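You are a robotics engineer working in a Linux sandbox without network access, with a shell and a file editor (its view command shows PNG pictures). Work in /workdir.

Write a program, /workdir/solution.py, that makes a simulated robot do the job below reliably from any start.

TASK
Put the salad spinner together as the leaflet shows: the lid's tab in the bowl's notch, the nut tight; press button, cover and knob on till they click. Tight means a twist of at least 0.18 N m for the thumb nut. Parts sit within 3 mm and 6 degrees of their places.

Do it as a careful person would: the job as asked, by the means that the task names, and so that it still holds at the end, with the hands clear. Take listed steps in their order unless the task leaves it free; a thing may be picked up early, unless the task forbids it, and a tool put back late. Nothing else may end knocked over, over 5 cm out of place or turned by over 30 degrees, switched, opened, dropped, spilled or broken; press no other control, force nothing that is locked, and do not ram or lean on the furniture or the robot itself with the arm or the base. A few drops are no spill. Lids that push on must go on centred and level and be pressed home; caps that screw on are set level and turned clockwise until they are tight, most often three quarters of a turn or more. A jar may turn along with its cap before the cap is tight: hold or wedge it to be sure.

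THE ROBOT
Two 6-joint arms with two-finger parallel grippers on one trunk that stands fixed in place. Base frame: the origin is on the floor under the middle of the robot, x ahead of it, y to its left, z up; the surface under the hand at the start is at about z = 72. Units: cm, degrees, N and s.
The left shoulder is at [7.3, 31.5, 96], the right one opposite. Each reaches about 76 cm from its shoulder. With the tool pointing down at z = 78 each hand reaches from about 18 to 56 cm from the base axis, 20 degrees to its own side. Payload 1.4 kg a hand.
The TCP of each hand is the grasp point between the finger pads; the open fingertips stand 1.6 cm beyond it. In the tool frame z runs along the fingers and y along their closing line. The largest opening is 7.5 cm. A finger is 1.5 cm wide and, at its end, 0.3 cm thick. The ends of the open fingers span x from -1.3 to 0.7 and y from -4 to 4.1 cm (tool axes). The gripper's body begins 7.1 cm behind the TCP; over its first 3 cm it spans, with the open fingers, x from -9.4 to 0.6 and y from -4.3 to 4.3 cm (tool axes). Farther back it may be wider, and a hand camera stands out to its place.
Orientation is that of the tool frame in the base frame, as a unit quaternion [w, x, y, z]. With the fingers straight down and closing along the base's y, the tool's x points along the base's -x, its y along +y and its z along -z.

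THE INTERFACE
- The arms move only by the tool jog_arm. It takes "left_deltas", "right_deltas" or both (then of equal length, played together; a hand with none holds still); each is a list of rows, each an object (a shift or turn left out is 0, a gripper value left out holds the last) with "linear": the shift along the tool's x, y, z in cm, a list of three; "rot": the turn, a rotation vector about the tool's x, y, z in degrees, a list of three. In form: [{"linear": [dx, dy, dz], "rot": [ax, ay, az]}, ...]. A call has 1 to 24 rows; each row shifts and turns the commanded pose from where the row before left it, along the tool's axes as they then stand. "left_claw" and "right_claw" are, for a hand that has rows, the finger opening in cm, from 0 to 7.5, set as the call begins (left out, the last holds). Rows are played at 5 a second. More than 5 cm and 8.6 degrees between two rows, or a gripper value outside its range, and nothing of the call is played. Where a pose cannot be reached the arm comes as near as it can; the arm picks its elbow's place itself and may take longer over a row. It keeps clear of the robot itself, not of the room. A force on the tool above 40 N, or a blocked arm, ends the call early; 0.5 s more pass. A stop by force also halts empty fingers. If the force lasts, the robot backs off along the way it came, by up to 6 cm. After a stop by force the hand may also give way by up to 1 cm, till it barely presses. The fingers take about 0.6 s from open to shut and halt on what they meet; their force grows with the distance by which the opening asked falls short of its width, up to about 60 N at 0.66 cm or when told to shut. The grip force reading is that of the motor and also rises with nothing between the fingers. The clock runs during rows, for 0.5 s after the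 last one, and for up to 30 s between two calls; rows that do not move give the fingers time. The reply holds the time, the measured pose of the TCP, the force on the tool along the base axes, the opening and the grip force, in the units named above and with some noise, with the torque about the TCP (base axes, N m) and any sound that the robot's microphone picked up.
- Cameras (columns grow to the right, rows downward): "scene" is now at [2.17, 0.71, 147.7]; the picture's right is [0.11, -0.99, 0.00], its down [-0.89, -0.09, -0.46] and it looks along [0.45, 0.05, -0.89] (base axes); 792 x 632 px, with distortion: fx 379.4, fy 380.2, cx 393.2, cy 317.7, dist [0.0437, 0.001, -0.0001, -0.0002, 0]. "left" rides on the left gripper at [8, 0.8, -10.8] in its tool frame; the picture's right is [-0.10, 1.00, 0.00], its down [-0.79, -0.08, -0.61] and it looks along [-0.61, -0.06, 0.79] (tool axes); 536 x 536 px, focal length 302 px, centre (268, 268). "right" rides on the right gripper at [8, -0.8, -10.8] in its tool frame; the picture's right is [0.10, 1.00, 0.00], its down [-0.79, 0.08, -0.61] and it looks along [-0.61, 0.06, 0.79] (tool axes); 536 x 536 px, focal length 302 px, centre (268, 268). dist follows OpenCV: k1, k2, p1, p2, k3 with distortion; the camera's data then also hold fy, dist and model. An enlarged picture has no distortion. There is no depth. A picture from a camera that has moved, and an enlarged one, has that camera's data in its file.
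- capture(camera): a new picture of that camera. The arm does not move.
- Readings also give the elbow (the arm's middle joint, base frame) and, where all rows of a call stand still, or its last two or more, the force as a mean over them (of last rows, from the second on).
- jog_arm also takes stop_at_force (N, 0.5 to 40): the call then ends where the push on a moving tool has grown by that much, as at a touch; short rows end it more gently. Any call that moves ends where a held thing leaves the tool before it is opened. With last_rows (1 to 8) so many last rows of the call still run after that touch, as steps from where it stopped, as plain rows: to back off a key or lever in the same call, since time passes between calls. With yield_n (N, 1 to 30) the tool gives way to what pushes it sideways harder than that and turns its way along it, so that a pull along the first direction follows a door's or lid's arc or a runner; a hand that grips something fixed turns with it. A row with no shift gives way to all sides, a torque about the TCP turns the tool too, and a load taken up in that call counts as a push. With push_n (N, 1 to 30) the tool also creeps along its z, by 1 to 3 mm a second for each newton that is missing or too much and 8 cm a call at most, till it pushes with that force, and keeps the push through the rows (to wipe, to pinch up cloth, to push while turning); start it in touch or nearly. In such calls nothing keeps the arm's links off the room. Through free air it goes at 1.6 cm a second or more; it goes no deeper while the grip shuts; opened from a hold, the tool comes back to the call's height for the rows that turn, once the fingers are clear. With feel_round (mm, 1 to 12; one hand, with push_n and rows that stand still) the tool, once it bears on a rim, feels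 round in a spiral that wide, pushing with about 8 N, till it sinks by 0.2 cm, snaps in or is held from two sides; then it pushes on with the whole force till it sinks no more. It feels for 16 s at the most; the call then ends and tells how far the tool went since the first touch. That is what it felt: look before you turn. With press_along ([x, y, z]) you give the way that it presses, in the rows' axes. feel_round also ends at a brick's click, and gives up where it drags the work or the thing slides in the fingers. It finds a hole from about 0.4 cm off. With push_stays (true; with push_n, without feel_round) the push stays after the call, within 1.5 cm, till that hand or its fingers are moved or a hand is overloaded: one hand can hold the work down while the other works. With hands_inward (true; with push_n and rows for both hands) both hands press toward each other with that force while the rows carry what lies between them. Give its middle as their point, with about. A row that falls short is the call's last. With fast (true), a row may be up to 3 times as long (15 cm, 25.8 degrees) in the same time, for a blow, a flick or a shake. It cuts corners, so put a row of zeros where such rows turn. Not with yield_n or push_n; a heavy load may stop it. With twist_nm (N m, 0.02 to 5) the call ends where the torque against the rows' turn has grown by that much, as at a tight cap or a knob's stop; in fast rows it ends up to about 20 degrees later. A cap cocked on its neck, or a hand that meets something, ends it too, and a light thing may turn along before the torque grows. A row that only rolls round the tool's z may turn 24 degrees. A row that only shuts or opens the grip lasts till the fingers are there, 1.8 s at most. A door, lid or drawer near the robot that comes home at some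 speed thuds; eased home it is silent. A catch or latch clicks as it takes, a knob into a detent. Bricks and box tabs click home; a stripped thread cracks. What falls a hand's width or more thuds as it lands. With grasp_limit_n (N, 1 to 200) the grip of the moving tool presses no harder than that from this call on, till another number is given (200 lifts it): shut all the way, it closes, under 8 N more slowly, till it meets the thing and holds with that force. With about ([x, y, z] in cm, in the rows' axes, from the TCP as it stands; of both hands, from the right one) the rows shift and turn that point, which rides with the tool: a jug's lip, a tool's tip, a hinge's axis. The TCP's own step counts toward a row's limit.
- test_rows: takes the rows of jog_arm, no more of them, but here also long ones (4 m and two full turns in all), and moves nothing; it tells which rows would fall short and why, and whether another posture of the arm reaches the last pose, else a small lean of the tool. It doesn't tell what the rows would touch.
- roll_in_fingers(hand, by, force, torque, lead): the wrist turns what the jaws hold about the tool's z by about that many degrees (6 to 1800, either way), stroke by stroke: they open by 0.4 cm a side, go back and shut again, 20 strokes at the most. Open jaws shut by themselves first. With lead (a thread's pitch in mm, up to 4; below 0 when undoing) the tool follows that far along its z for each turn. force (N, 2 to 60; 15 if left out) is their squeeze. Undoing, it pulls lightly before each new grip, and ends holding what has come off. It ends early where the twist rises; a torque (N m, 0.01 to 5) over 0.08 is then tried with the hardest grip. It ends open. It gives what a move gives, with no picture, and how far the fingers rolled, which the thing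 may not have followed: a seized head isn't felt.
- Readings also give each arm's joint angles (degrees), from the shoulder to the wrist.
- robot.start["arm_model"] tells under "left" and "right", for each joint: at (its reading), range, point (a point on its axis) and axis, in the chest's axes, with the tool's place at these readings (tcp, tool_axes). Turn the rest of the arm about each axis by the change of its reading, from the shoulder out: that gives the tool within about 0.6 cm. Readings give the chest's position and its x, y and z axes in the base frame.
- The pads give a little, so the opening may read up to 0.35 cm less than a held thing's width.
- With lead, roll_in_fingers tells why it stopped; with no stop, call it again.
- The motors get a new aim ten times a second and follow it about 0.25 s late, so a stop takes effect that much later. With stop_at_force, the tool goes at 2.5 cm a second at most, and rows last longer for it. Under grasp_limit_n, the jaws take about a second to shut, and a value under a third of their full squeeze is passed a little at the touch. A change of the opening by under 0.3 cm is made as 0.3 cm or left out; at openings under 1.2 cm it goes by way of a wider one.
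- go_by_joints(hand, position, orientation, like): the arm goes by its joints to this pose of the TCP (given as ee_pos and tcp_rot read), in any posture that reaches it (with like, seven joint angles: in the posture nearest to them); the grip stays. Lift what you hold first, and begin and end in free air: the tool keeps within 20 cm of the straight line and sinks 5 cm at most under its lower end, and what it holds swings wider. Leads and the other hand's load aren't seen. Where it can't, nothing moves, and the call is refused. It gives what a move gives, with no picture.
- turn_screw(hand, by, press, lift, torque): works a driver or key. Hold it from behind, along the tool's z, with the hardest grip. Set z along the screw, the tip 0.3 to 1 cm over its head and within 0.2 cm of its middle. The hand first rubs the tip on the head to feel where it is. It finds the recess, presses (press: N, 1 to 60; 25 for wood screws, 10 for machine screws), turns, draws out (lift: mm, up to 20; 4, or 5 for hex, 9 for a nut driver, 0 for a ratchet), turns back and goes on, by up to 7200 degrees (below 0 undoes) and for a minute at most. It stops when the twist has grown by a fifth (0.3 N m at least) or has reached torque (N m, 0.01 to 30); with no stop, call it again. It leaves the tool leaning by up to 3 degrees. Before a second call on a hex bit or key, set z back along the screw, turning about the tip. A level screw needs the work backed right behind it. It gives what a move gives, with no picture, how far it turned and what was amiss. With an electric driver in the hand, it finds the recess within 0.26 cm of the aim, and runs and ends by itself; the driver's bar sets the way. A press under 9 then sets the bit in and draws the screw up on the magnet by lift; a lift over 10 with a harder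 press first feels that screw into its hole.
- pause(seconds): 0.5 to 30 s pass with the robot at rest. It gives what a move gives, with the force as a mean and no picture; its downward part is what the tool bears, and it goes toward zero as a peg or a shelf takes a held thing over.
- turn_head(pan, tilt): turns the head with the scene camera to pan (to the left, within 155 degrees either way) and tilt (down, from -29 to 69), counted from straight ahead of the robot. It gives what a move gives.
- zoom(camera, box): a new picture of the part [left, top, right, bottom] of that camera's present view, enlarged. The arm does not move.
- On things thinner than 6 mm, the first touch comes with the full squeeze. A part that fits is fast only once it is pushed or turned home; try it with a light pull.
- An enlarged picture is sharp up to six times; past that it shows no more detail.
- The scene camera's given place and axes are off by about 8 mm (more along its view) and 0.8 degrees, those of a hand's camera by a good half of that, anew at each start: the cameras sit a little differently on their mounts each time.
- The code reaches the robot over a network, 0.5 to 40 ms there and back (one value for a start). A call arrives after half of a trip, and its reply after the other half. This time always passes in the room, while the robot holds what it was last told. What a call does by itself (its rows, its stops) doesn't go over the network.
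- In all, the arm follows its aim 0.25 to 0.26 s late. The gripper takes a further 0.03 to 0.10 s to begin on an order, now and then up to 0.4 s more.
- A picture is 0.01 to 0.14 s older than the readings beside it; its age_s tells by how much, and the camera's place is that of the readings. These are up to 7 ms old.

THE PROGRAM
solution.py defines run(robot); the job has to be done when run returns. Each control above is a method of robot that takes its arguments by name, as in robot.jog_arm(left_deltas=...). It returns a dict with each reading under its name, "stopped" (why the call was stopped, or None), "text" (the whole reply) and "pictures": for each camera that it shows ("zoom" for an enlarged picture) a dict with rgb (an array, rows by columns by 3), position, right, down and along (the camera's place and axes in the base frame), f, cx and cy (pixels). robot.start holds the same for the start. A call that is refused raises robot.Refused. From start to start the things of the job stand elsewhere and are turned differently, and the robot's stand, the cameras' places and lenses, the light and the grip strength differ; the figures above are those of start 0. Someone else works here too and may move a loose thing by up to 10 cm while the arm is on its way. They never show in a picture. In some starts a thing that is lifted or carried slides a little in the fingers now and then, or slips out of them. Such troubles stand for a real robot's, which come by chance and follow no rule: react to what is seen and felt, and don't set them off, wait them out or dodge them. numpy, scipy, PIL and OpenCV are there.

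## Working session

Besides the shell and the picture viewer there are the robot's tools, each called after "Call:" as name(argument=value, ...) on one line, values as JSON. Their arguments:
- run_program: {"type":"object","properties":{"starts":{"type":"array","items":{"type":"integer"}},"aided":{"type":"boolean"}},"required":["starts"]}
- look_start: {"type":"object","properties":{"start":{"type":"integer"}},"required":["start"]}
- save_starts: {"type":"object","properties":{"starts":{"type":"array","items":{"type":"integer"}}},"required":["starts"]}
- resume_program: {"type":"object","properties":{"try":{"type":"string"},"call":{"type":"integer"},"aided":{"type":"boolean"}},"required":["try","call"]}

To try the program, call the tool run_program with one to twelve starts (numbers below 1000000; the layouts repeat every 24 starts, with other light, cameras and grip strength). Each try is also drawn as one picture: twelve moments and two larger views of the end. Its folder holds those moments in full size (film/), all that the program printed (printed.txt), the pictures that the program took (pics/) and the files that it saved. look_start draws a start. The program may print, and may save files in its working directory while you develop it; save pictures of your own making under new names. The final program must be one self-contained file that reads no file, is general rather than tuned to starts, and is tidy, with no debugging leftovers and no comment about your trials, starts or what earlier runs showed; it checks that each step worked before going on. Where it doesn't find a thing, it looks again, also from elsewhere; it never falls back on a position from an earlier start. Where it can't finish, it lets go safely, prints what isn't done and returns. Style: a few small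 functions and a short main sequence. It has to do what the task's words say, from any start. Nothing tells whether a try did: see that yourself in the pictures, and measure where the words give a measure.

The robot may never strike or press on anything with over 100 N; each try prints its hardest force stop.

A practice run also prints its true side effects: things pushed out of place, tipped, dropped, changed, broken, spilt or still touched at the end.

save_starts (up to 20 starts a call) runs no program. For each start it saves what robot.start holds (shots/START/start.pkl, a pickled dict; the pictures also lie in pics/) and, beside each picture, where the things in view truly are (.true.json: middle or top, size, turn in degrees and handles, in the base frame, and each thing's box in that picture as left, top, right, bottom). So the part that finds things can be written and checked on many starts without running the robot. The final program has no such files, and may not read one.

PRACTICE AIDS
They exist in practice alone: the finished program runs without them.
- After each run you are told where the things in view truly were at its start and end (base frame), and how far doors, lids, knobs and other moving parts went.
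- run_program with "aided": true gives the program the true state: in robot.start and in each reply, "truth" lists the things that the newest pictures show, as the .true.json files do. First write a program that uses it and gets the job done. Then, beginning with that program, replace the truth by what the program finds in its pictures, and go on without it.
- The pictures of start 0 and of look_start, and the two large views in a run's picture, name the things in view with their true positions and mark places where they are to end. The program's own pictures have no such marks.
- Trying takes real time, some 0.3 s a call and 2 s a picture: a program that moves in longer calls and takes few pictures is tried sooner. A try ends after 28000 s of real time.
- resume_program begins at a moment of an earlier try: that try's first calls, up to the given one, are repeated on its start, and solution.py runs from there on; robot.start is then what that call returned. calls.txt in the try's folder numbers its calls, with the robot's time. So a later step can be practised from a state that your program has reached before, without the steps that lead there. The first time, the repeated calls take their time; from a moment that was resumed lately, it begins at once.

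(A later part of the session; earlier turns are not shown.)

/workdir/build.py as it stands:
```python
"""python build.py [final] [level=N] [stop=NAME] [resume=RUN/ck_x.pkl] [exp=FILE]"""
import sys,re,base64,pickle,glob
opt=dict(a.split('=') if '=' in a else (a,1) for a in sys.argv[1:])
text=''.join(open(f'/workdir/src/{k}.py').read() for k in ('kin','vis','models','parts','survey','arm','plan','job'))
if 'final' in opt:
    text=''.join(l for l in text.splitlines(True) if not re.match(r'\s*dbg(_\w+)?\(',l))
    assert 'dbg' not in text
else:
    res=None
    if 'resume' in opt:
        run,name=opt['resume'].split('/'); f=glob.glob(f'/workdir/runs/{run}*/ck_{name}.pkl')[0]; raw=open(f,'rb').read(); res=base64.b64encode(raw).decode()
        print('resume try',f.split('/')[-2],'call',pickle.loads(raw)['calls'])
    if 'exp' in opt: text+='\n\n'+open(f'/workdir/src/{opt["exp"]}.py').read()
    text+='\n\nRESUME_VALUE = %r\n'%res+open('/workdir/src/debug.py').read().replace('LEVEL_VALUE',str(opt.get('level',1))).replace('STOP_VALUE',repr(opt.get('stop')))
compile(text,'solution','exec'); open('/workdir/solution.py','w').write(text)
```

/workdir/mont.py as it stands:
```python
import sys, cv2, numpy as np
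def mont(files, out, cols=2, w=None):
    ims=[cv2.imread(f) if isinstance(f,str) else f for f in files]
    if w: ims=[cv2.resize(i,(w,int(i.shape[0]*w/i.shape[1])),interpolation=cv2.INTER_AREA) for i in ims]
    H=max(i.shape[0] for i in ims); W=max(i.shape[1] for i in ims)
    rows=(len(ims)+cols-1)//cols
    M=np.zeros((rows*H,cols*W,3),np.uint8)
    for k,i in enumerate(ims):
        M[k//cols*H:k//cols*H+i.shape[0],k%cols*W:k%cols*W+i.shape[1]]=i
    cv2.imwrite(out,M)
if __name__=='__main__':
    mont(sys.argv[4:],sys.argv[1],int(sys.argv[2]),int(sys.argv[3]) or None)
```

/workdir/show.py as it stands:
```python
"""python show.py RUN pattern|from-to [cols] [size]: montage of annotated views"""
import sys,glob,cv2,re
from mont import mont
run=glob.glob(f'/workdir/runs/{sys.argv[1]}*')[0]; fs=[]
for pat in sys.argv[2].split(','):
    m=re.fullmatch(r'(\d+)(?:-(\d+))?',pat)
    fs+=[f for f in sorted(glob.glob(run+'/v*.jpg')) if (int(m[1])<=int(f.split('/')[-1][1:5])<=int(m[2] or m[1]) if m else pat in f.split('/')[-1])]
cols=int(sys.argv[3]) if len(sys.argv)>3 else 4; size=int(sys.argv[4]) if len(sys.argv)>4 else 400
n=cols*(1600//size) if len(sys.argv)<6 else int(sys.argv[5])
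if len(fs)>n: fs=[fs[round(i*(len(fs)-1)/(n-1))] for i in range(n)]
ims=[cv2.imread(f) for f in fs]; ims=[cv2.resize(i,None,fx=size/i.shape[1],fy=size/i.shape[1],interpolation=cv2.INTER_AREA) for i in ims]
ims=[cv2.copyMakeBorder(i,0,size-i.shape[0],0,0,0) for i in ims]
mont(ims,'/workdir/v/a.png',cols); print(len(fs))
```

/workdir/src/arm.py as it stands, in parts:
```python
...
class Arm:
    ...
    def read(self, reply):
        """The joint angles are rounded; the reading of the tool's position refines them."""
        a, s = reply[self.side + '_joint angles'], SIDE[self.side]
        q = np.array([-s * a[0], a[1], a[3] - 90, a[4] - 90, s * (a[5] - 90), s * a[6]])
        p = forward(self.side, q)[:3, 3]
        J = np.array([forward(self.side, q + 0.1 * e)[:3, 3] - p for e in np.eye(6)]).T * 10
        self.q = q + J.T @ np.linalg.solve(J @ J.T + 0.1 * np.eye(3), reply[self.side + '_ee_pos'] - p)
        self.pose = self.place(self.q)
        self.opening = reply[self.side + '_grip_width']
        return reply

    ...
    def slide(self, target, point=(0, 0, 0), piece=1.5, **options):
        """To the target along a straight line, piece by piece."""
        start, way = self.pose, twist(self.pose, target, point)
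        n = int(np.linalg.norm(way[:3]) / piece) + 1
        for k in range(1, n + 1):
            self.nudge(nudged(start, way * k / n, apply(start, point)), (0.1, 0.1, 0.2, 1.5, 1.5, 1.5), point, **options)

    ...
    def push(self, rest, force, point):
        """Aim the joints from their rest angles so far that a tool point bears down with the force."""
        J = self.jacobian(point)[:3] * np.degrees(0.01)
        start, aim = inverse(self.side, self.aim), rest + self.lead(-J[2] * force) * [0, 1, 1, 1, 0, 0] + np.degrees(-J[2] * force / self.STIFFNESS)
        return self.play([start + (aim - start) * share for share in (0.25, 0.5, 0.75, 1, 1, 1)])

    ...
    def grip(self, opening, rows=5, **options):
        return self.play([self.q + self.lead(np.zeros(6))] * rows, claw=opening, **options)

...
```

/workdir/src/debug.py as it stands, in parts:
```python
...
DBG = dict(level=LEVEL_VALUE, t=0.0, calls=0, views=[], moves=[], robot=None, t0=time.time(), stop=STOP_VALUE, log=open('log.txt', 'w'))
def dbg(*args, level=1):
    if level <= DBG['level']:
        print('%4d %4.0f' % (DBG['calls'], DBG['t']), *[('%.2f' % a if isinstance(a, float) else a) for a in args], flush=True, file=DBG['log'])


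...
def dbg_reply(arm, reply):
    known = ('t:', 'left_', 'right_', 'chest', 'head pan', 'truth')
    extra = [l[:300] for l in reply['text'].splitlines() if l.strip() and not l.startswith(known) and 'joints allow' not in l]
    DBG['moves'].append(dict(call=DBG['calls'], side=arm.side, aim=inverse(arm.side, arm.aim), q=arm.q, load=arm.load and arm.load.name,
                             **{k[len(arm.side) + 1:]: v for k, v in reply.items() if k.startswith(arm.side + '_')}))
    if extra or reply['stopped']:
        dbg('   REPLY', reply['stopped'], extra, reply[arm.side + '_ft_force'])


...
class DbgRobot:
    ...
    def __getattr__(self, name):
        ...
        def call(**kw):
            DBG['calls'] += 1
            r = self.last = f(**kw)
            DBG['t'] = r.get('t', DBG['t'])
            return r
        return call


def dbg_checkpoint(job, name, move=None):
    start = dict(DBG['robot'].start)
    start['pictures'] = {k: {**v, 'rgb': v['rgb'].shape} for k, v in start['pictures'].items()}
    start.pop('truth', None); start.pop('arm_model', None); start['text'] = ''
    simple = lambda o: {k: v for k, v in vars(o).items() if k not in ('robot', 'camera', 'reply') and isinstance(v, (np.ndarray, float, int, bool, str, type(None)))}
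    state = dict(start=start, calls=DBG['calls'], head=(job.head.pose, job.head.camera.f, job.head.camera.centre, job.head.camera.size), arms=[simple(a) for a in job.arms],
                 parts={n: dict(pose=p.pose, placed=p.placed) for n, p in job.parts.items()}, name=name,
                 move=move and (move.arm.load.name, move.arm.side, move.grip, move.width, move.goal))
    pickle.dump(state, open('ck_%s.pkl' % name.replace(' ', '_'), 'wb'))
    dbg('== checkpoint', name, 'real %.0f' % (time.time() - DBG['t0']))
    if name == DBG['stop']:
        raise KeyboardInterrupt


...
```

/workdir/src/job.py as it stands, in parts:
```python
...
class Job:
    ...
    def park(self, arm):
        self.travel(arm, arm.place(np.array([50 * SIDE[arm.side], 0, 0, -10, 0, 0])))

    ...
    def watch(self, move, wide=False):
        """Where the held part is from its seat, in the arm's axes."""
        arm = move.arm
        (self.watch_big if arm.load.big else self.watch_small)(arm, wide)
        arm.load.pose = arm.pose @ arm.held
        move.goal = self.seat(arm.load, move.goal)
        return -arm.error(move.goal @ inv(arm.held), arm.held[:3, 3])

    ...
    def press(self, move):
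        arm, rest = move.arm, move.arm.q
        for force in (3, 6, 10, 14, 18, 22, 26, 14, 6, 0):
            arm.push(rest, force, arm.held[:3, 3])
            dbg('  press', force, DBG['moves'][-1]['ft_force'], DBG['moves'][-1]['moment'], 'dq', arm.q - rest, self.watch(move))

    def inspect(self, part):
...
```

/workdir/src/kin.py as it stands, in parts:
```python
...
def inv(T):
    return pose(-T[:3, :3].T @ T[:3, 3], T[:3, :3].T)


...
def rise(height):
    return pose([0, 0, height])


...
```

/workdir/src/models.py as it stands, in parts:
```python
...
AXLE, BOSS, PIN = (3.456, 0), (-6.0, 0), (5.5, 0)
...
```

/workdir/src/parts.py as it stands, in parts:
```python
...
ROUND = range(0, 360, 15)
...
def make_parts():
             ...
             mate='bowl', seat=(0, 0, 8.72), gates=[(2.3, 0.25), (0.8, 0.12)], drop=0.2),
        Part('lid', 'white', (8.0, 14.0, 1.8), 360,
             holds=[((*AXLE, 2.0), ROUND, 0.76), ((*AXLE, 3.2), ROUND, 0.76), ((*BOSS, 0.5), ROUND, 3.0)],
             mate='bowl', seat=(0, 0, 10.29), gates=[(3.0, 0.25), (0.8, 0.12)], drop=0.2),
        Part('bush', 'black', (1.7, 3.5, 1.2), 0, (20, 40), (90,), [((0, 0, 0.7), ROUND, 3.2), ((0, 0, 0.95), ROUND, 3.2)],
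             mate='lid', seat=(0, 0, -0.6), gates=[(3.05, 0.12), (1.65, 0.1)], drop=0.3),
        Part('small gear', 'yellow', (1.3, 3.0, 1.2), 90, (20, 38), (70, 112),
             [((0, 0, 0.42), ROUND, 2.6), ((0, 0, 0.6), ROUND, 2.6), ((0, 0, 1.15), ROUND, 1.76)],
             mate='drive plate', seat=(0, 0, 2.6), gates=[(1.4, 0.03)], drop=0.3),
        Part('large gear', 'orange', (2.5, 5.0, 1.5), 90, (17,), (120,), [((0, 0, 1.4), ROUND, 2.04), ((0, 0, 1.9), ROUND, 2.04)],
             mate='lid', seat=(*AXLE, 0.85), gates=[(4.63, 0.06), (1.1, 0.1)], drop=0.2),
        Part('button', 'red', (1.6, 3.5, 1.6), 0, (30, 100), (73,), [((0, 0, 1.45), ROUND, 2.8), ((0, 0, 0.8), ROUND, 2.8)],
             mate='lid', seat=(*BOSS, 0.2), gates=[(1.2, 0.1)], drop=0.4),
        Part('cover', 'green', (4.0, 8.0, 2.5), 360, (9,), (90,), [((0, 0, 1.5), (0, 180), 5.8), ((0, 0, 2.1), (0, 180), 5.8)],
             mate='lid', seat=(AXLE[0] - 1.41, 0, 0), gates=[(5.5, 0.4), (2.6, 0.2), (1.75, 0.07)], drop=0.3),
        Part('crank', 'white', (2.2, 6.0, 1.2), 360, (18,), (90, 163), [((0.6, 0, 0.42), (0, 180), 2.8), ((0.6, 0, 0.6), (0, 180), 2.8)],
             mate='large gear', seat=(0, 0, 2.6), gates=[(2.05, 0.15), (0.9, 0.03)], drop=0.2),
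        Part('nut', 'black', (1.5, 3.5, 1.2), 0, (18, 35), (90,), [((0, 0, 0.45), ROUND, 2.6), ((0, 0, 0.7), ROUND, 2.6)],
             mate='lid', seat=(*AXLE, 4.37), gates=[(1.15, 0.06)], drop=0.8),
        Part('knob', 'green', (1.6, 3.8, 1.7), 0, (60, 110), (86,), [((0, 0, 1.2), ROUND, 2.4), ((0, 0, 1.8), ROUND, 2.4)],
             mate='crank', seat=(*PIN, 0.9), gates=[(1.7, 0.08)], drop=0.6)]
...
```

```bash
cd /workdir && grep -v '^      ' runs/020_start1/log.txt | cut -c1-260 | tail -120
```

```text
 320  376   load large gear 0.80 moved [-0.02  0.14 -0.03 -0.23 -0.01 -0.18] opening 1.89
 320  376 == checkpoint held large gear real 40
 322  381   lid 0.78 [ 0.01  0.16  0.12 -0.03  0.04  0.36]
 322  381   held 0.68 [ 0.   -0.   -0.   -0.02  0.11  0.09]
 323  383       step [0.   1.01 0.   0.16 0.53 0.32] went [-0.02  0.69 -0.1   0.51  0.79  0.1 ] lag [0.04 1.14 0.46 0.3  0.83 0.86]
 324  384       step [ 0.    1.39  0.   -0.16  0.34  0.57] went [ 0.01  0.7   0.09 -1.11  0.3   0.4 ] lag [ 0.01  1.71  0.27 -0.92  0.97  0.94]
 325  384   lid 0.76 [-0.04  0.02 -0.07  0.09  0.08 -0.01]
 325  384   held 0.79 [ 0.    0.   -0.    0.03 -0.09  0.03]
 325  384   align [ 0.49  0.01  1.08  0.47 -0.44  0.15]
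 326  386       step [0.   0.94 0.   0.86 0.   0.  ] went [-0.03  1.15 -0.1   0.86 -0.01  0.  ] lag [0.05 1.22 0.47 0.43 0.14 0.32]
 327  386   lid 0.77 [ 0.   -0.04  0.03  0.03  0.01 -0.03]
 327  386   held 0.77 [ 0.   -0.   -0.   -0.    0.02  0.01]
 327  386   align [-0.02  0.01 -0.16  0.42  1.47  0.15]
 328  388       sink [ 0.    0.82  0.   -0.7   0.    0.  ] went [-0.    0.83  0.02 -0.53  0.   -0.  ]
 329  388   lid 0.74 [ 0.   -0.   -0.01 -0.01 -0.   -0.03]
 329  388   held 0.77 [ 0.   -0.   -0.   -0.   -0.    0.02]
 329  388   PECK large gear 4.63 from [-0.15  0.01  4.77  0.42  1.47  0.15] to [-0.04  0.01  4.04  0.43  1.79  0.19]
 330  389       step [ 0.    1.29  0.   -0.38  0.    0.  ] went [ 0.01  0.59  0.52 -0.74 -0.1   0.  ] lag [ 0.01  2.   -0.15 -0.95  0.23  0.32]
 331  391       step [ 0.   -1.23  6.14 -5.23  0.    0.  ] went [-0.04 -0.45  5.87 -5.21  0.09  0.  ] lag [ 0.06 -2.47  1.03 -1.11  0.04  0.32]
 332  391   lid 0.60 [-0.18  0.01  0.19 -0.05 -0.21  0.02]
 332  391   held 0.78 [-0.    0.   -0.    0.01  0.03  0.05]
 332  391   align [ 0.04  0.07 -0.58  0.32  2.6   0.18]
 333  392       step [ 0.   -0.67  0.    0.39 -0.22  0.  ] went [-0.08 -0.05 -0.01  0.11 -0.09 -0.  ] lag [ 0.1  -2.78  0.15  0.71 -0.82  0.32]
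 334  392   lid 0.68 [ 0.05 -0.09 -0.02 -0.05  0.18  0.  ]
 334  392   held 0.76 [ 0.   -0.    0.   -0.01 -0.02  0.04]
 334  392   align [-0.09  0.   -0.53  0.39  2.52  0.09]
 335  394       step [ 0.   -0.54  0.    0.    0.    0.  ] went [ 0.01 -0.62  0.05 -0.09  0.   -0.  ] lag [ 0.   -2.45  0.1  -0.16  0.09  0.32]
 336  394   lid 0.70 [ 0.04  0.   -0.01 -0.01  0.02  0.01]
 336  394   held 0.78 [-0.   -0.    0.   -0.    0.02 -0.02]
 336  394   align [ 0.02 -0.01  0.06  0.41  1.86  0.08]
 337  396       sink [ 0.    1.08  0.   -0.84  0.    0.  ] went [-0.02  1.67 -0.14 -0.33  0.09  0.1 ]
 338  396   lid 0.32 [ 0.14  0.09 -0.12  0.01  0.01  0.04]
 338  396   held 0.76 [ 0.    0.   -0.    0.03 -0.04  0.08]
 338  396   PECK large gear 1.10 from [-0.11 -0.01  1.46  0.41  1.86  0.08] to [-0.31 -0.16  0.09  0.48  3.01  0.24]
 339  396   lid 0.50 [ 0.14 -0.13 -0.15  0.01  0.21  0.03]
 339  396   held 0.74 [-0.    0.    0.   -0.01 -0.02  0.02]
 339  396   down [-0.5  -0.14  0.24  0.59  2.81  0.23]
 339  396 == checkpoint down large gear real 64
 341  400       step [ 0.   -1.38  0.    0.61  0.    0.  ] went [-0.04 -1.47  0.1   0.58  0.01 -0.  ] lag [ 0.06 -2.39  0.05  0.63  0.08  0.32]
 342  401       step [ 0.   -1.31  0.    0.41  0.   -0.43] went [ 0.05 -1.24 -0.28  1.04 -0.01 -0.1 ] lag [-0.03 -2.55  0.43 -0.03  0.1  -0.56]
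 345  407   inspect large gear 0.81 (54.09 -0.54 83.37 t0.3 y1.1) in mate [ 3.39 -0.27  1.07] [-0.27  0.06  0.22 -0.11  0.29  0.39]
 345  407 == checkpoint large gear real 69
 346  407   refind button 0.96 (39.59 47.17 72.55 t0.1 y0.7)
 346  407   plan button left cost 0.02 q [ 25.31  31.87  32.46 -88.62   3.24   3.12] [-23.29  50.74 -28.57 -46.29  -2.19  -7.69] grip [-0.37 -0.21  2.84]
 348  412   sight button 0.95 (39.34 47.62 72.64 t0.8 y-0.6) [-0.33  0.35  0.24  0.57  0.5   0.  ]
 350  413   sight button 0.91 (39.46 47.45 72.66 t0.9 y2.2) [ 0.12 -0.17  0.02  0.14  0.03 -0.  ]
 351  415       step [ 0.    0.49  0.   -1.32 -0.47  0.32] went [ 0.04  0.27 -0.02 -1.81 -0.48  0.5 ] lag [ 0.06  1.17  0.3  -1.29 -0.89  0.69]
 352  416       step [0.   0.26 0.   0.48 0.   0.  ] went [-0.02  0.11  0.04  0.23  0.19  0.  ] lag [ 0.12  1.23  0.23  0.87 -0.16  0.06]
 353  417       step [ 0.    3.24  0.   -2.22 -0.16  0.  ] went [ 0.02  3.18 -0.   -2.6  -0.19 -0.1 ] lag [ 0.08  1.24  0.28 -1.11 -0.86  0.16]
 354  417   sight button 0.83 (39.47 47.38 72.65 t0.8 y2.6) [ 0.02 -0.08 -0.01 -0.13 -0.1  -0.  ]
 355  419       step [ 0.    0.67  0.   -0.2  -0.28  0.  ] went [ 0.    0.82 -0.04 -0.43 -0.3   0.  ] lag [ 0.1   1.06  0.32 -1.03 -0.86  0.06]
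 355  419   at grip True [-0.07 -0.    0.06  0.6  -0.67  0.11]
 356  420   gripped 2.64 want 2.80 [-0.08 -0.07 -0.    0.41 -0.6   0.01]
 358  422   load button 0.84 moved [-0.09  0.05 -0.04  0.01 -0.05 -0.  ] opening 2.64
 358  422 == checkpoint held button real 78
 361  428   lid 0.80 [-0.31  0.08  0.12  0.05 -0.38 -0.31]
 361  428   held 0.83 [-0.01  0.   -0.    0.11  0.33 -0.  ]
 362  430       step [ 0.    0.    0.    0.39  0.6  -0.66] went [ 0.09 -0.02  0.52  0.14  0.2  -0.8 ] lag [ 0.01 -0.45 -0.07  0.79  0.91 -0.51]
 363  430   lid 0.84 [ 0.01  0.13 -0.06  0.09  0.02  0.04]
 363  430   held 0.77 [-0.   -0.    0.   -0.1  -0.14  0.  ]
 363  430   align [-0.07 -0.17  0.15  0.07  2.13 -0.22]
 364  431       step [ 0.    0.18  0.   -0.24  0.48  0.  ] went [-0.02  0.14 -0.02 -0.05  0.59  0.  ] lag [ 0.12  1.16  0.18 -1.6   0.64  0.1 ]
 365  431   lid 0.84 [ 0.    0.01 -0.12  0.1   0.04  0.04]
 365  431   held 0.77 [-0.    0.    0.   -0.01 -0.01  0.  ]
 365  431   align [-0.06  0.01  0.15  0.54  2.1  -0.04]
 366  434       sink [ 0.    1.22  0.   -1.07  0.    0.  ] went [-0.05  0.73 -0.01 -1.57 -0.08  0.1 ]
 367  434   lid 0.87 [-0.02 -0.1   0.01 -0.06 -0.02  0.03]
 367  434   held 0.84 [ 0.   -0.    0.   -0.04 -0.09 -0.  ]
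 367  434   PECK button 1.20 from [-0.19  0.01  1.65  0.54  2.1  -0.04] to [ 0.37  0.02  1.14  0.47  1.19 -0.06]
 368  435       step [ 0.   -0.79  0.    1.41  0.    0.19] went [-0.02 -0.37  0.02  1.41 -0.01  0.4 ] lag [ 0.12 -2.5   0.13  0.69 -0.08  0.55]
 369  435   lid 0.84 [ 0.02 -0.03  0.17 -0.07 -0.09  0.04]
 369  435   held 0.81 [-0.01  0.01  0.    0.08  0.05 -0.  ]
 369  435   align [-0.12 -0.01 -0.34  0.38  2.46  0.23]
 370  436       step [ 0.   -0.41  0.    0.    0.   -0.16] went [ 0.1  -0.18 -0.   -0.02 -0.1  -0.1 ] lag [-0.   -2.56  0.16 -0.4   0.01 -0.62]
 371  436   lid 0.83 [ 0.04  0.06  0.02 -0.07 -0.02 -0.01]
 371  436   held 0.79 [-0.    0.    0.    0.02  0.03 -0.  ]
 371  436   align [-0.09 -0.01 -0.18  0.4   2.34  0.21]
 372  439       sink [ 0.    0.84  0.   -0.96  0.    0.  ] went [-0.06  1.   -0.18 -0.58  0.01 -0.  ]
 373  439   lid 0.87 [-0.04 -0.04 -0.19  0.06  0.13 -0.02]
 373  439   held 0.81 [ 0.   -0.01  0.   -0.22 -0.14  0.  ]
 373  439   PECK button 1.20 from [-0.22 -0.01  1.32  0.4   2.34  0.21] to [-0.05 -0.02  0.76  0.26  2.22  0.18]
 374  441       sink [ 0.    0.54  0.   -0.26  0.    0.  ] went [ 0.03  0.71 -0.01 -0.32 -0.02  0.01]
 375  441   lid 0.86 [ 0.    0.02 -0.   -0.01  0.01 -0.  ]
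 375  441   held 0.90 [-0.01 -0.    0.   -0.    0.05  0.  ]
 375  441   down [-0.06 -0.02  0.16  0.24  2.63  0.21]
 375  441 == checkpoint down button real 94
 377  443   lid 0.87 [-0.11 -0.03 -0.07  0.05  0.08  0.05]
 377  443   held 0.90 [-0.   -0.    0.   -0.03  0.01  0.  ]
 377  443   press 3 [1.1, -0.3, 5.0] [0.01, 0.07, -0.02] dq [-0.07  0.1   0.1   0.01  0.01 -0.  ] [-0.04 -0.02  0.09  0.2   2.74  0.09]
 379  445   lid 0.87 [-0.04  0.   -0.08  0.06  0.13  0.01]
 379  445   held 0.90 [-0.    0.    0.   -0.02  0.02  0.  ]
 379  445   press 6 [-1.5, 0.3, 7.8] [0.02, -0.04, 0.02] dq [-0.09  0.22  0.03  0.12  0.   -0.  ] [-0.05 -0.02  0.09  0.17  2.77  0.07]
 381  447   lid 0.88 [-0.03  0.07 -0.09  0.07  0.13  0.02]
 381  447   held 0.91 [-0.   -0.    0.   -0.04 -0.03  0.  ]
 381  447   press 10 [-1.7, 0.2, 10.7] [-0.05, -0.02, 0.01] dq [-0.04  0.31  0.01  0.21  0.02 -0.  ] [-0.05 -0.02  0.09  0.15  2.74  0.11]
 383  449   lid 0.87 [-0.15 -0.03 -0.13  0.11  0.24 -0.03]
 383  449   held 0.90 [-0.  0.  0.  0.  0.  0.]
 383  449   press 14 [-2.1, 0.9, 14.7] [-0.05, -0.01, -0.01] dq [-0.13  0.41  0.02  0.42  0.02 -0.01] [-0.06 -0.02  0.09  0.15  2.8   0.05]
 385  451   lid 0.86 [-0.05  0.12 -0.11  0.1   0.19  0.  ]
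 385  451   held 0.91 [-0.    0.    0.    0.01 -0.01 -0.  ]
 385  451   press 18 [0.0, -0.6, 20.2] [0.0, -0.01, 0.02] dq [-0.04  0.48  0.1   0.51  0.02 -0.  ] [-0.06 -0.02  0.09  0.15  2.8   0.14]
 387  454   lid 0.32 [-0.1   0.03 -0.02  0.01  0.03  0.04]
 387  454   held 0.91 [-0.    0.    0.    0.01  0.01 -0.  ]
 387  454   press 22 [-0.3, -0.7, 24.6] [-0.06, 0.0, 0.0] dq [-0.1   0.58  0.41  0.62  0.1  -0.1 ] [-0.19 -0.02 -0.16  0.27  3.32 -0.02]
 389  456   lid 0.32 [-0.26  0.14 -0.21 -0.04 -0.01  0.03]
 389  456   held 0.88 [ 0.   -0.01  0.   -0.09 -0.04  0.  ]
 389  456   press 26 [-1.4, 0.0, 25.4] [-0.06, -0.06, 0.01] dq [-0.07  1.16  0.39  0.71  0.01 -0.1 ] [-0.06 -0.06 -0.45  0.16  3.92 -0.06]
 391  458   lid 0.12 [ 0.16 -0.12  0.13  0.01 -0.   -0.02]
 391  458   held 0.91 [-0.    0.    0.   -0.02  0.04  0.  ]
 391  458   press 14 [-0.9, 0.6, 17.2] [-0.05, -0.02, -0.03] dq [-0.1   0.47 -0.08  0.35  0.    0.  ] [ 0.31 -0.05  0.31  0.06  2.43  0.03]
 393  460   lid 0.20 [ 0.22 -0.09  0.11  0.01 -0.01 -0.03]
 393  460   held 0.90 [-0.    0.    0.    0.04 -0.01 -0.  ]
 393  460   press 6 [-2.4, 0.3, 8.4] [0.02, -0.06, -0.01] dq [-0.03  0.33 -0.18  0.3   0.02 -0.01] [0.17 0.02 0.38 0.12 2.15 0.13]
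 395  462   lid 0.29 [ 0.27 -0.13  0.13  0.01 -0.01 -0.05]
 395  462   held 0.90 [ 0.    0.    0.    0.01 -0.03 -0.  ]
 395  462   press 0 [-0.2, -0.3, 0.0] [0.01, -0.02, -0.02] dq [-0.07  0.09 -0.18  0.13  0.01 -0.  ] [-0.   -0.01  0.48  0.1   1.71  0.13]
 397  465       step [ 0.   -1.44  0.    0.62  0.    0.  ] went [ 0.01 -1.81  0.1   0.71  0.   -0.  ] lag [ 0.1  -2.1   0.05  0.6  -0.09  0.02]
 398  466       step [ 0.   -1.12  0.    0.31  0.    0.  ] went [ 0.07 -1.16  0.    0.63 -0.01  0.  ] lag [ 0.03 -2.44  0.16  0.37 -0.08  0.02]
 400  471   inspect button 0.97 (55.16 9.05 81.26 t1.1 y-59.8) in mate [-6.19  0.8  -1.04] [ 0.8   0.19 -1.24 -0.66  0.87 -0.  ]
 400  471 == checkpoint button real 139
```

```bash
cd /workdir && python show.py 020 375,385,387,389,391,393,395,400 4 400; grep -c REPLY runs/020_start1/log.txt; ls runs/020_start1 | grep -v '^v0'; grep -i -E 'click|sound|thud' -r runs/020_start1/*.txt | head
```

```text
8
0
calls.txt
ck_button.pkl
ck_down_button.pkl
ck_down_large_gear.pkl
ck_down_small_gear.pkl
ck_held_button.pkl
ck_held_large_gear.pkl
ck_large_gear.pkl
ck_small_gear.pkl
film
film.png
log.txt
moves.pkl
pics
printed.txt
solution.py
views.pkl
```

View /workdir/v/a.png

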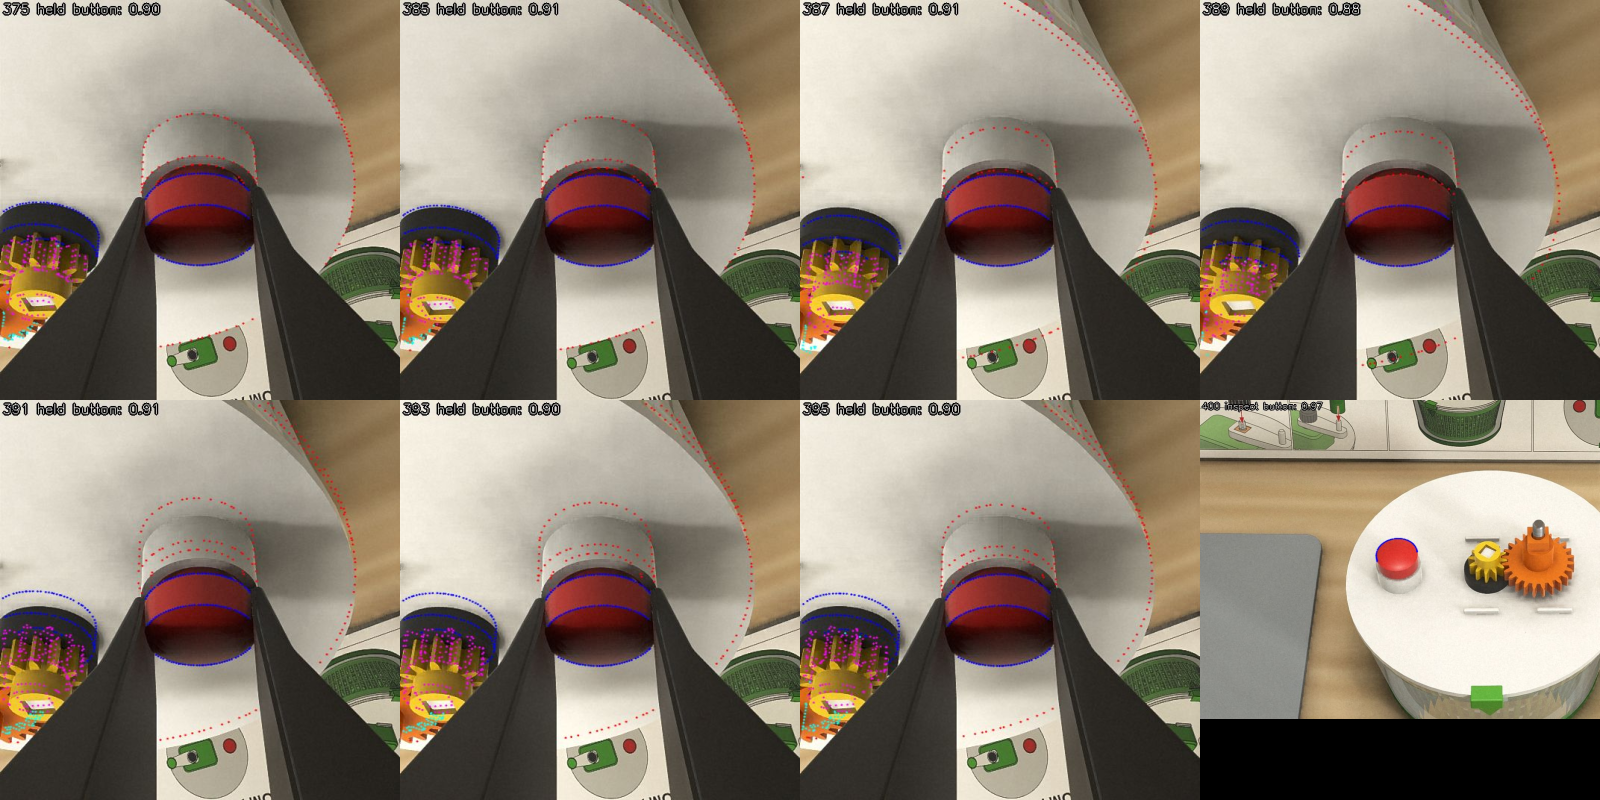

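```bash
cd /workdir && python -c "
import pickle
m=pickle.load(open('runs/020_start1/moves.pkl','rb'))
print(set(k for r in m for k in r))
"; cat runs/020_start1/printed.txt | tail -30; tail -25 runs/020_start1/calls.txt; grep -h REPLY runs/0*/log.txt | cut -c1-250 | head -20
```

```text
{'call', 'grip_width', 'elbow', 'grip_force', 'q', 'ft_force', 'tcp_rot', 'load', 'mean force', 'ee_pos', 'moment', 'aim', 'joint angles', 'side'}
stopped early
real time 139 s, cpu 25 s, calls 400
376 443.1 s jog_arm
377 443.1 s zoom
378 445.1 s jog_arm
379 445.2 s zoom
380 447.1 s jog_arm
381 447.2 s zoom
382 449.3 s jog_arm
383 449.3 s zoom
384 451.4 s jog_arm
385 451.4 s zoom
386 453.5 s jog_arm
387 453.5 s zoom
388 455.6 s jog_arm
389 455.6 s zoom
390 457.6 s jog_arm
391 457.6 s zoom
392 459.6 s jog_arm
393 459.7 s zoom
394 461.7 s jog_arm
395 461.7 s zoom
396 463.6 s jog_arm
397 464.7 s jog_arm
398 465.9 s jog_arm
399 471.0 s jog_arm
400 471.0 s zoom
 300  350    REPLY stopped in row 2 (left hand): it sank and bears again, or is held from two sides; the commanded pose is now the measured one ['the left tool went since the first touch: [0.52, -0.33, -1.86]', 'stopped in row 2 (left hand): it sank 
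 325  385    REPLY None ['the left tool went since the first touch: [0.0, 0.0, -0.24]'] [0.7, 0.5, 4.6]
 339  399    REPLY stopped in row 2 (left hand): it sank and bears again, or is held from two sides; the commanded pose is now the measured one ['the left tool went since the first touch: [-0.01, 0.02, -0.53]', 'stopped in row 2 (left hand): it sank 
 363  432    REPLY None ['the left tool went since the first touch: [0.41, -0.05, -0.06]'] [-4.1, 3.0, 4.4]
 383  463    REPLY None ['the left tool went since the first touch: [0.03, 0.0, -0.06]'] [0.1, -0.2, 5.5]
```

View /workdir/runs/020_start1/film.png

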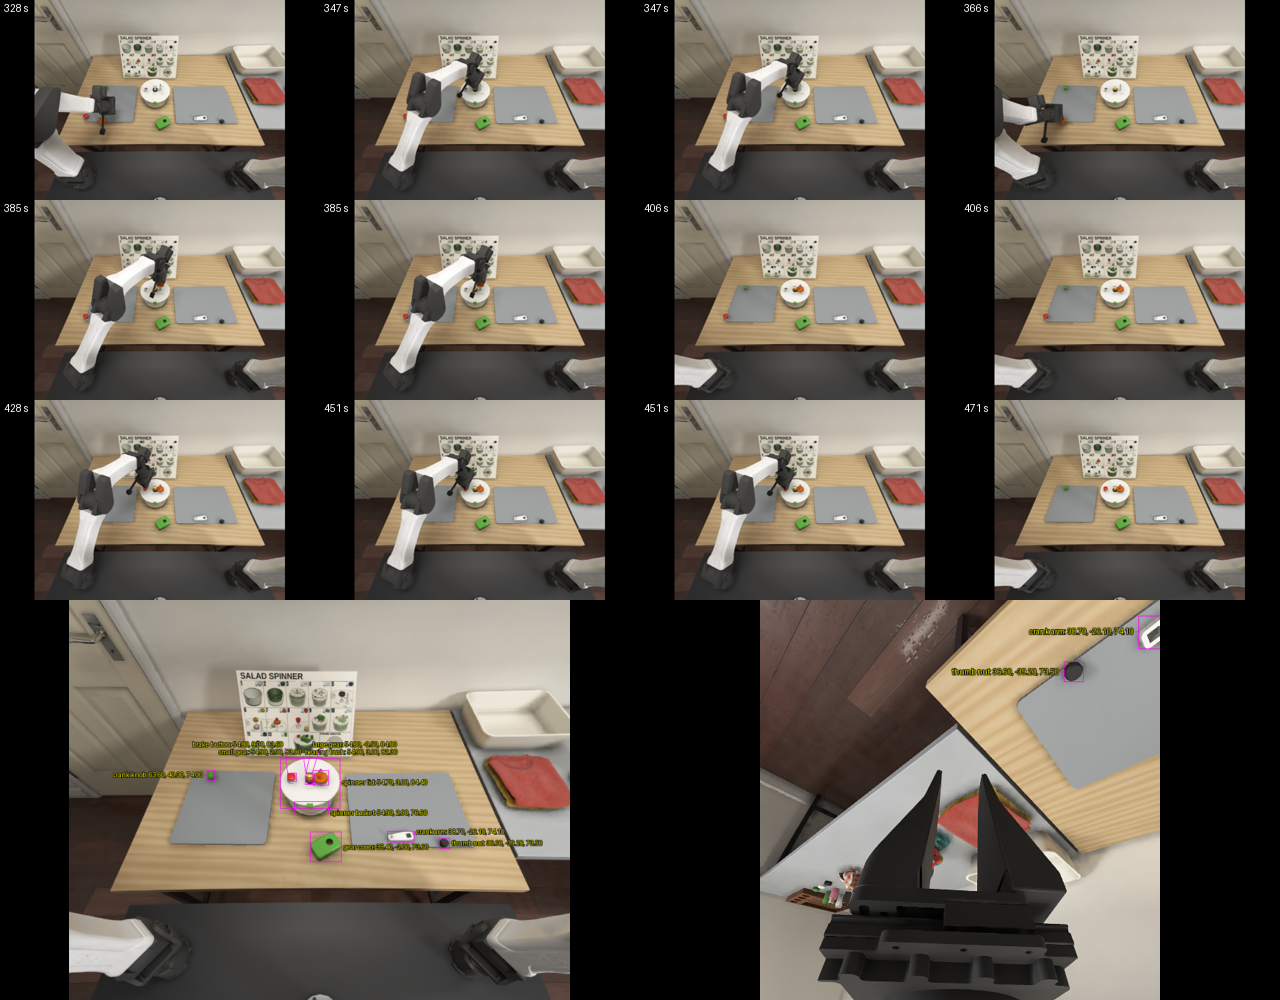

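```bash
cd /workdir && python - <<'E'
import re
s=open('src/debug.py').read()
s=s.replace("""    if extra or reply['stopped']:
        dbg('   REPLY', reply['stopped'], extra, reply[arm.side + '_ft_force'])
""","")
s=s.replace("""    known = ('t:', 'left_', 'right_', 'chest', 'head pan', 'truth')
    extra = [l[:300] for l in reply['text'].splitlines() if l.strip() and not l.startswith(known) and 'joints allow' not in l]
""","")
s=s.replace("""            DBG['t'] = r.get('t', DBG['t'])
""","""            DBG['t'] = r.get('t', DBG['t'])
            known = ('t:', 'left_', 'right_', 'chest', 'head pan', 'truth')
            extra = [l[:200] for l in r['text'].splitlines() if l.strip() and not l.startswith(known) and 'joints allow' not in l]
            keys = [k for k in r if not k.startswith(('left_', 'right_', 'chest', 'head')) and k not in ('t', 'text', 'stopped', 'pictures', 'truth')]
            if extra and name != 'zoom' or keys or r.get('stopped'):
                dbg('   REPLY', name, r.get('stopped'), extra, {k: r[k] for k in keys})
""")
open('src/debug.py','w').write(s)
E
cat > src/exp_put.py <<'E'
def experiment(job):
    move = job.move; arm = move.arm; part = arm.load
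    print(job.robot.zoom(camera='left', box=[0, 0, 300, 300])['text'])
    part.pose = arm.pose @ arm.held
    arm.grip(arm.opening + 0.8)
    arm.slide(rise(0.5) @ arm.pose)
    arm.grip(0, 7)
    arm.held = inv(arm.pose) @ part.pose
    dbg('regrip', job.watch(move), arm.opening)
    rest = arm.q
    for force in (3, 6, 9, 12, 15, 18, 22, 26, 30, 14, 0):
        arm.push(rest, force, arm.held[:3, 3])
        dbg('  press', force, DBG['moves'][-1]['ft_force'], 'dq', arm.q - rest, job.watch(move))
    arm.grip(arm.opening + 1)
    arm.held = arm.load = None
    arm.slide(rise(2.5) @ arm.pose, free=False)
    job.park(arm)
E
python build.py resume=020/down_button exp=exp_put
```

```text
resume try 020_start1 call 375
```

Call:
resume_program(try="020_start1", call=375)

```text
start 1: the program ran to its end; ended at 480 s after 31 calls; force stops 0; side effects: none; picture: runs/021_start1/film.png
truly, at the start (base frame, cm): spinner basket middle [55.0, -19.8, 76.5], turned -90.0 degrees; drive plate middle [61.4, -40.7, 75.2], turned 12.0 degrees; spinner lid middle [56.0, 27.3, 76.0], turned -91.0 degrees; bearing bush middle [40.0, 21.3, 73.5], turned 5.0 degrees; small gear middle [39.4, 28.9, 73.6], turned 3.0 degrees; large gear middle [37.4, 36.5, 74.6], turned 102.0 degrees; crank arm middle [38.7, -26.1, 74.1], turned 97.0 degrees; brake button middle [40.1, 47.1, 74.0], turned 83.0 degrees; gear cover middle [35.4, -2.0, 73.6], turned -58.0 degrees; thumb nut middle [36.6, -39.2, 73.5], turned 119.0 degrees; left drying board middle [51.8, 32.4, 72.4], turned -91.0 degrees; spinner bowl middle [55.0, 3.0, 76.9], turned -90.0 degrees; right drying board middle [50.6, -29.8, 72.4], turned -90.0 degrees
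truly, at the end (base frame, cm): spinner basket middle [54.9, 2.9, 76.6], turned -51.0 degrees; drive plate middle [54.9, 2.9, 82.1], turned 60.0 degrees; spinner lid middle [54.7, 3.0, 84.4], turned -90.0 degrees; bearing bush middle [54.9, 3.0, 82.3], turned -37.0 degrees; small gear middle [54.9, 2.9, 83.9], turned -35.0 degrees; large gear middle [54.9, -0.5, 84.8], turned 91.0 degrees; crank arm middle [38.7, -26.1, 74.1], turned 97.0 degrees; brake button middle [54.9, 9.0, 83.5], turned 16.0 degrees; gear cover middle [35.4, -2.0, 73.6], turned -58.0 degrees; thumb nut middle [36.6, -39.2, 73.5], turned 119.0 degrees; crank knob middle [63.6, 40.3, 74.0], turned -68.0 degrees
1.79 times; it has an f, cx and cy of its own
real time 114 s, cpu 7 s, calls 406
```

```bash
cd /workdir && cat runs/021_start1/printed.txt | head -20; grep -E 'press|REPLY|regrip' runs/021_start1/log.txt | cut -c1-220; python show.py 021 held 6 260
```

```text
1.79 times; it has an f, cx and cy of its own
real time 114 s, cpu 7 s, calls 406
 376    0    REPLY zoom None ['1.79 times; it has an f, cx and cy of its own'] {'1.79 times; it has an f, cx and cy of its own': ''}
 377  444    REPLY jog_arm None [] {"left joints allow a turn about the tool's z of": [110.0, -130.0]}
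 378  445    REPLY jog_arm None [] {"left joints allow a turn about the tool's z of": [110.0, -130.0]}
 379  447    REPLY jog_arm None [] {"left joints allow a turn about the tool's z of": [110.0, -130.0]}
 380  447    REPLY zoom None ['2.55 times; it has an f, cx and cy of its own'] {'2.55 times; it has an f, cx and cy of its own': ''}
 380  447 regrip [-0.11 -0.03  0.08  0.63  3.19  0.19] 2.58
 381  449    REPLY jog_arm None [] {"left joints allow a turn about the tool's z of": [110.0, -130.0]}
 382  449    REPLY zoom None ['2.56 times; it has an f, cx and cy of its own'] {'2.56 times; it has an f, cx and cy of its own': ''}
 382  449   press 3 [-0.5, 0.2, 3.7] dq [-0.13  0.18 -0.01  0.15 -0.01  0.  ] [-0.14  0.    0.04  1.34  3.37  0.09]
 383  451    REPLY jog_arm None [] {"left joints allow a turn about the tool's z of": [110.0, -130.0]}
 384  451    REPLY zoom None ['2.56 times; it has an f, cx and cy of its own'] {'2.56 times; it has an f, cx and cy of its own': ''}
 384  451   press 6 [1.0, -1.0, 7.3] dq [-0.08  0.25  0.1   0.18 -0.03  0.01] [-0.14  0.03 -0.04  2.    2.85  0.13]
 385  454    REPLY jog_arm None [] {"left joints allow a turn about the tool's z of": [110.0, -130.0]}
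 386  454    REPLY zoom None ['2.56 times; it has an f, cx and cy of its own'] {'2.56 times; it has an f, cx and cy of its own': ''}
 386  454   press 9 [-1.5, 0.3, 9.6] dq [-0.01  0.4   0.09  0.29 -0.1   0.  ] [-0.13  0.03 -0.1   2.1   2.54  0.16]
 387  456    REPLY jog_arm None ['heard: snap'] {"left joints allow a turn about the tool's z of": [110.0, -130.0], 'heard': 'snap'}
 388  456    REPLY zoom None ['2.56 times; it has an f, cx and cy of its own'] {'2.56 times; it has an f, cx and cy of its own': ''}
 388  456   press 12 [2.1, -0.3, 13.7] dq [-0.02  0.47  0.22  0.18 -0.11  0.  ] [-0.06  0.02 -0.16  1.28  1.44  0.13]
 389  458    REPLY jog_arm None [] {"left joints allow a turn about the tool's z of": [110.0, -130.0]}
 390  458    REPLY zoom None ['2.56 times; it has an f, cx and cy of its own'] {'2.56 times; it has an f, cx and cy of its own': ''}
 390  458   press 15 [-1.7, 1.2, 15.6] dq [-0.02  0.54  0.21  0.49 -0.11  0.  ] [-0.06  0.01 -0.16  1.02  1.32  0.14]
 391  460    REPLY jog_arm None [] {"left joints allow a turn about the tool's z of": [110.0, -130.0]}
 392  460    REPLY zoom None ['2.56 times; it has an f, cx and cy of its own'] {'2.56 times; it has an f, cx and cy of its own': ''}
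 392  460   press 18 [-0.5, 0.3, 18.8] dq [-0.01  0.62  0.19  0.57 -0.1   0.  ] [-0.03  0.01 -0.18  0.63  0.86  0.16]
 393  462    REPLY jog_arm None [] {"left joints allow a turn about the tool's z of": [110.0, -130.0]}
 394  462    REPLY zoom None ['2.56 times; it has an f, cx and cy of its own'] {'2.56 times; it has an f, cx and cy of its own': ''}
 394  462   press 22 [-0.9, 0.4, 21.5] dq [-0.09  0.72  0.57  0.65  0.   -0.1 ] [-0.03 -0.   -0.35  0.24  0.9   0.  ]
 395  464    REPLY jog_arm None [] {"left joints allow a turn about the tool's z of": [110.0, -130.0]}
 396  464    REPLY zoom None ['2.56 times; it has an f, cx and cy of its own'] {'2.56 times; it has an f, cx and cy of its own': ''}
 396  464   press 26 [0.5, -0.4, 25.0] dq [-0.06  1.14  0.51  0.69 -0.12 -0.1 ] [-0.06  0.01 -0.4   0.64  4.36 -0.01]
 397  466    REPLY jog_arm stopped in row 6 (left hand): the arm was blocked; the commanded pose is now the measured one ['stops so far: 1', 'stopped in row 6 (left hand): the arm was blocked; the commanded pose is now t
 398  466    REPLY zoom None ['2.59 times; it has an f, cx and cy of its own'] {'2.59 times; it has an f, cx and cy of its own': ''}
 398  466   press 30 [-1.3, -0.3, 4.0] dq [ 0.01  1.    0.1  -0.   -0.1  -0.  ] [0.57 0.18 0.06 0.72 3.   0.14]
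 399  468    REPLY jog_arm None ['stops so far: 1'] {"left joints allow a turn about the tool's z of": [110.0, -130.0], 'stops so far': 1}
 400  468    REPLY zoom None ['2.59 times; it has an f, cx and cy of its own'] {'2.59 times; it has an f, cx and cy of its own': ''}
 400  468   press 14 [1.6, -1.4, 16.7] dq [-0.    0.95  0.71 -0.02 -0.   -0.  ] [ 0.2   0.14 -0.32  0.95  3.7   0.17]
 401  470    REPLY jog_arm None ['stops so far: 1'] {"left joints allow a turn about the tool's z of": [110.0, -130.0], 'stops so far': 1}
 402  470    REPLY zoom None ['2.58 times; it has an f, cx and cy of its own'] {'2.58 times; it has an f, cx and cy of its own': ''}
 402  470   press 0 [-2.3, 0.4, 0.0] dq [ 0.02  0.63  0.56 -0.47  0.01 -0.  ] [0.56 0.23 0.11 1.17 2.76 0.18]
 403  472    REPLY jog_arm None ['stops so far: 1'] {"left joints allow a turn about the tool's z of": [110.0, -130.0], 'stops so far': 1}
 404  474    REPLY jog_arm None ['stops so far: 1'] {"left joints allow a turn about the tool's z of": [110.0, -130.0], 'stops so far': 1}
 405  475    REPLY jog_arm None ['stops so far: 1'] {"left joints allow a turn about the tool's z of": [110.0, -130.0], 'stops so far': 1}
 406  480    REPLY jog_arm None ['stops so far: 1'] {"left joints allow a turn about the tool's z of": [130.0, -120.0], 'stops so far': 1}
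12
```

View /workdir/v/a.png

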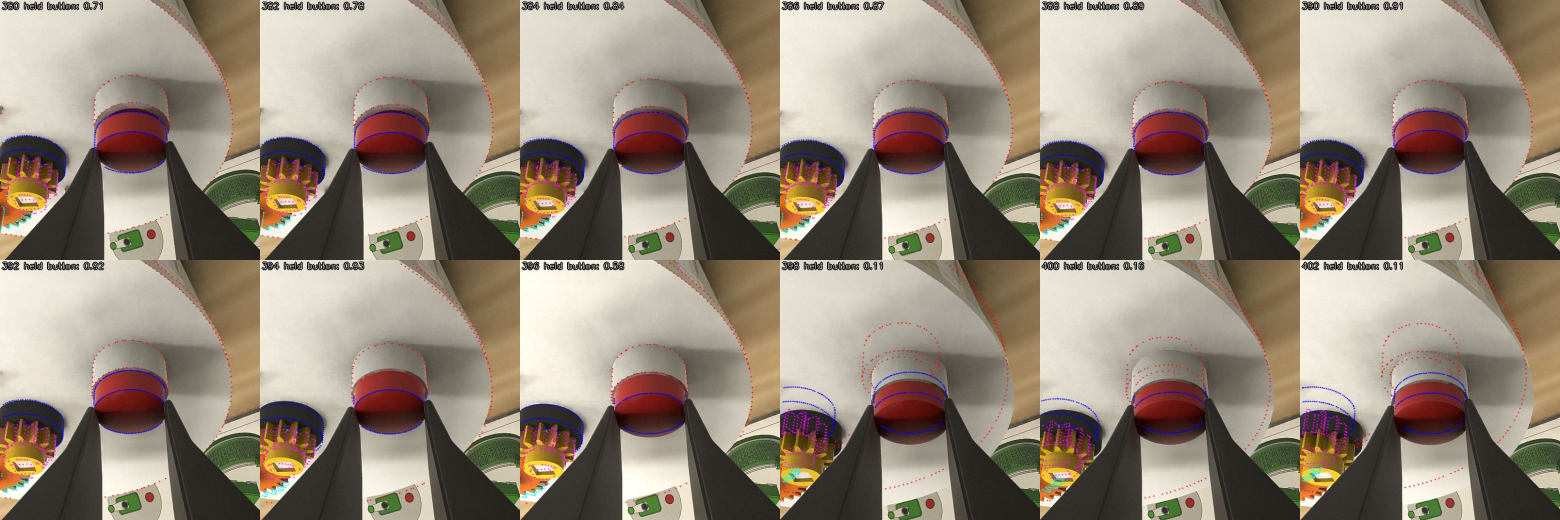

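```bash
cd /workdir
python - <<'E'
s=open('src/debug.py').read()
s=s.replace("""            extra = [l[:200] for l in r['text'].splitlines() if l.strip() and not l.startswith(known) and 'joints allow' not in l]
            keys = [k for k in r if not k.startswith(('left_', 'right_', 'chest', 'head')) and k not in ('t', 'text', 'stopped', 'pictures', 'truth')]
            if extra and name != 'zoom' or keys or r.get('stopped'):
                dbg('   REPLY', name, r.get('stopped'), extra, {k: r[k] for k in keys})
""","""            extra = [l[:200] for l in r['text'].splitlines() if l.strip() and not l.startswith(known) and not any(w in l for w in ('joints allow', 'stops so far', 'of its own'))]
            if extra:
                dbg('   REPLY', name, extra)
""")
open('src/debug.py','w').write(s)
s=open('src/arm.py').read()
s=s.replace("""        self.opening = reply[self.side + '_grip_width']
""","""        self.opening, self.heard = reply[self.side + '_grip_width'], reply.get('heard', '')
""")
open('src/arm.py','w').write(s)
s=open('src/parts.py').read()
s=s.replace("[((0, 0, 1.45), ROUND, 2.8), ((0, 0, 0.8), ROUND, 2.8)]","[((0, 0, 1.85), ROUND, 2.8)]").replace("seat=(*BOSS, 0.2), gates=[(1.2, 0.1)], drop=0.4","seat=(*BOSS, 0.02), gates=[(1.38, 0.1)], drop=0.3").replace("seat=(0, 0, 2.6), gates=[(1.4, 0.03)]","seat=(0, 0, 2.45), gates=[(1.55, 0.03)]")
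open('src/parts.py','w').write(s)
s=open('src/job.py').read()
s=s.replace("""        for force in (3, 6, 10, 14, 18, 22, 26, 14, 6, 0):
            arm.push(rest, force, arm.held[:3, 3])
            dbg('  press', force, DBG['moves'][-1]['ft_force'], DBG['moves'][-1]['moment'], 'dq', arm.q - rest, self.watch(move))
""","""        for force in (3, 6, 9, 12, 15, 18, 22, 26):
            arm.push(rest, force, arm.held[:3, 3])
            dbg('  press', force, DBG['moves'][-1]['ft_force'], DBG['moves'][-1]['moment'], 'dq', arm.q - rest, self.watch(move))
            if 'snap' in arm.heard:
                break
        arm.push(rest, 2, arm.held[:3, 3])
""")
open('src/job.py','w').write(s)
E
python build.py resume=020/large_gear stop=down_nut level=2; sed -i "s/if name == DBG\['stop'\]/if name.replace(' ', '_') == DBG['stop']/" src/debug.py; python build.py resume=020/large_gear stop=down_nut level=2
```

```text
resume try 020_start1 call 345
resume try 020_start1 call 345
```

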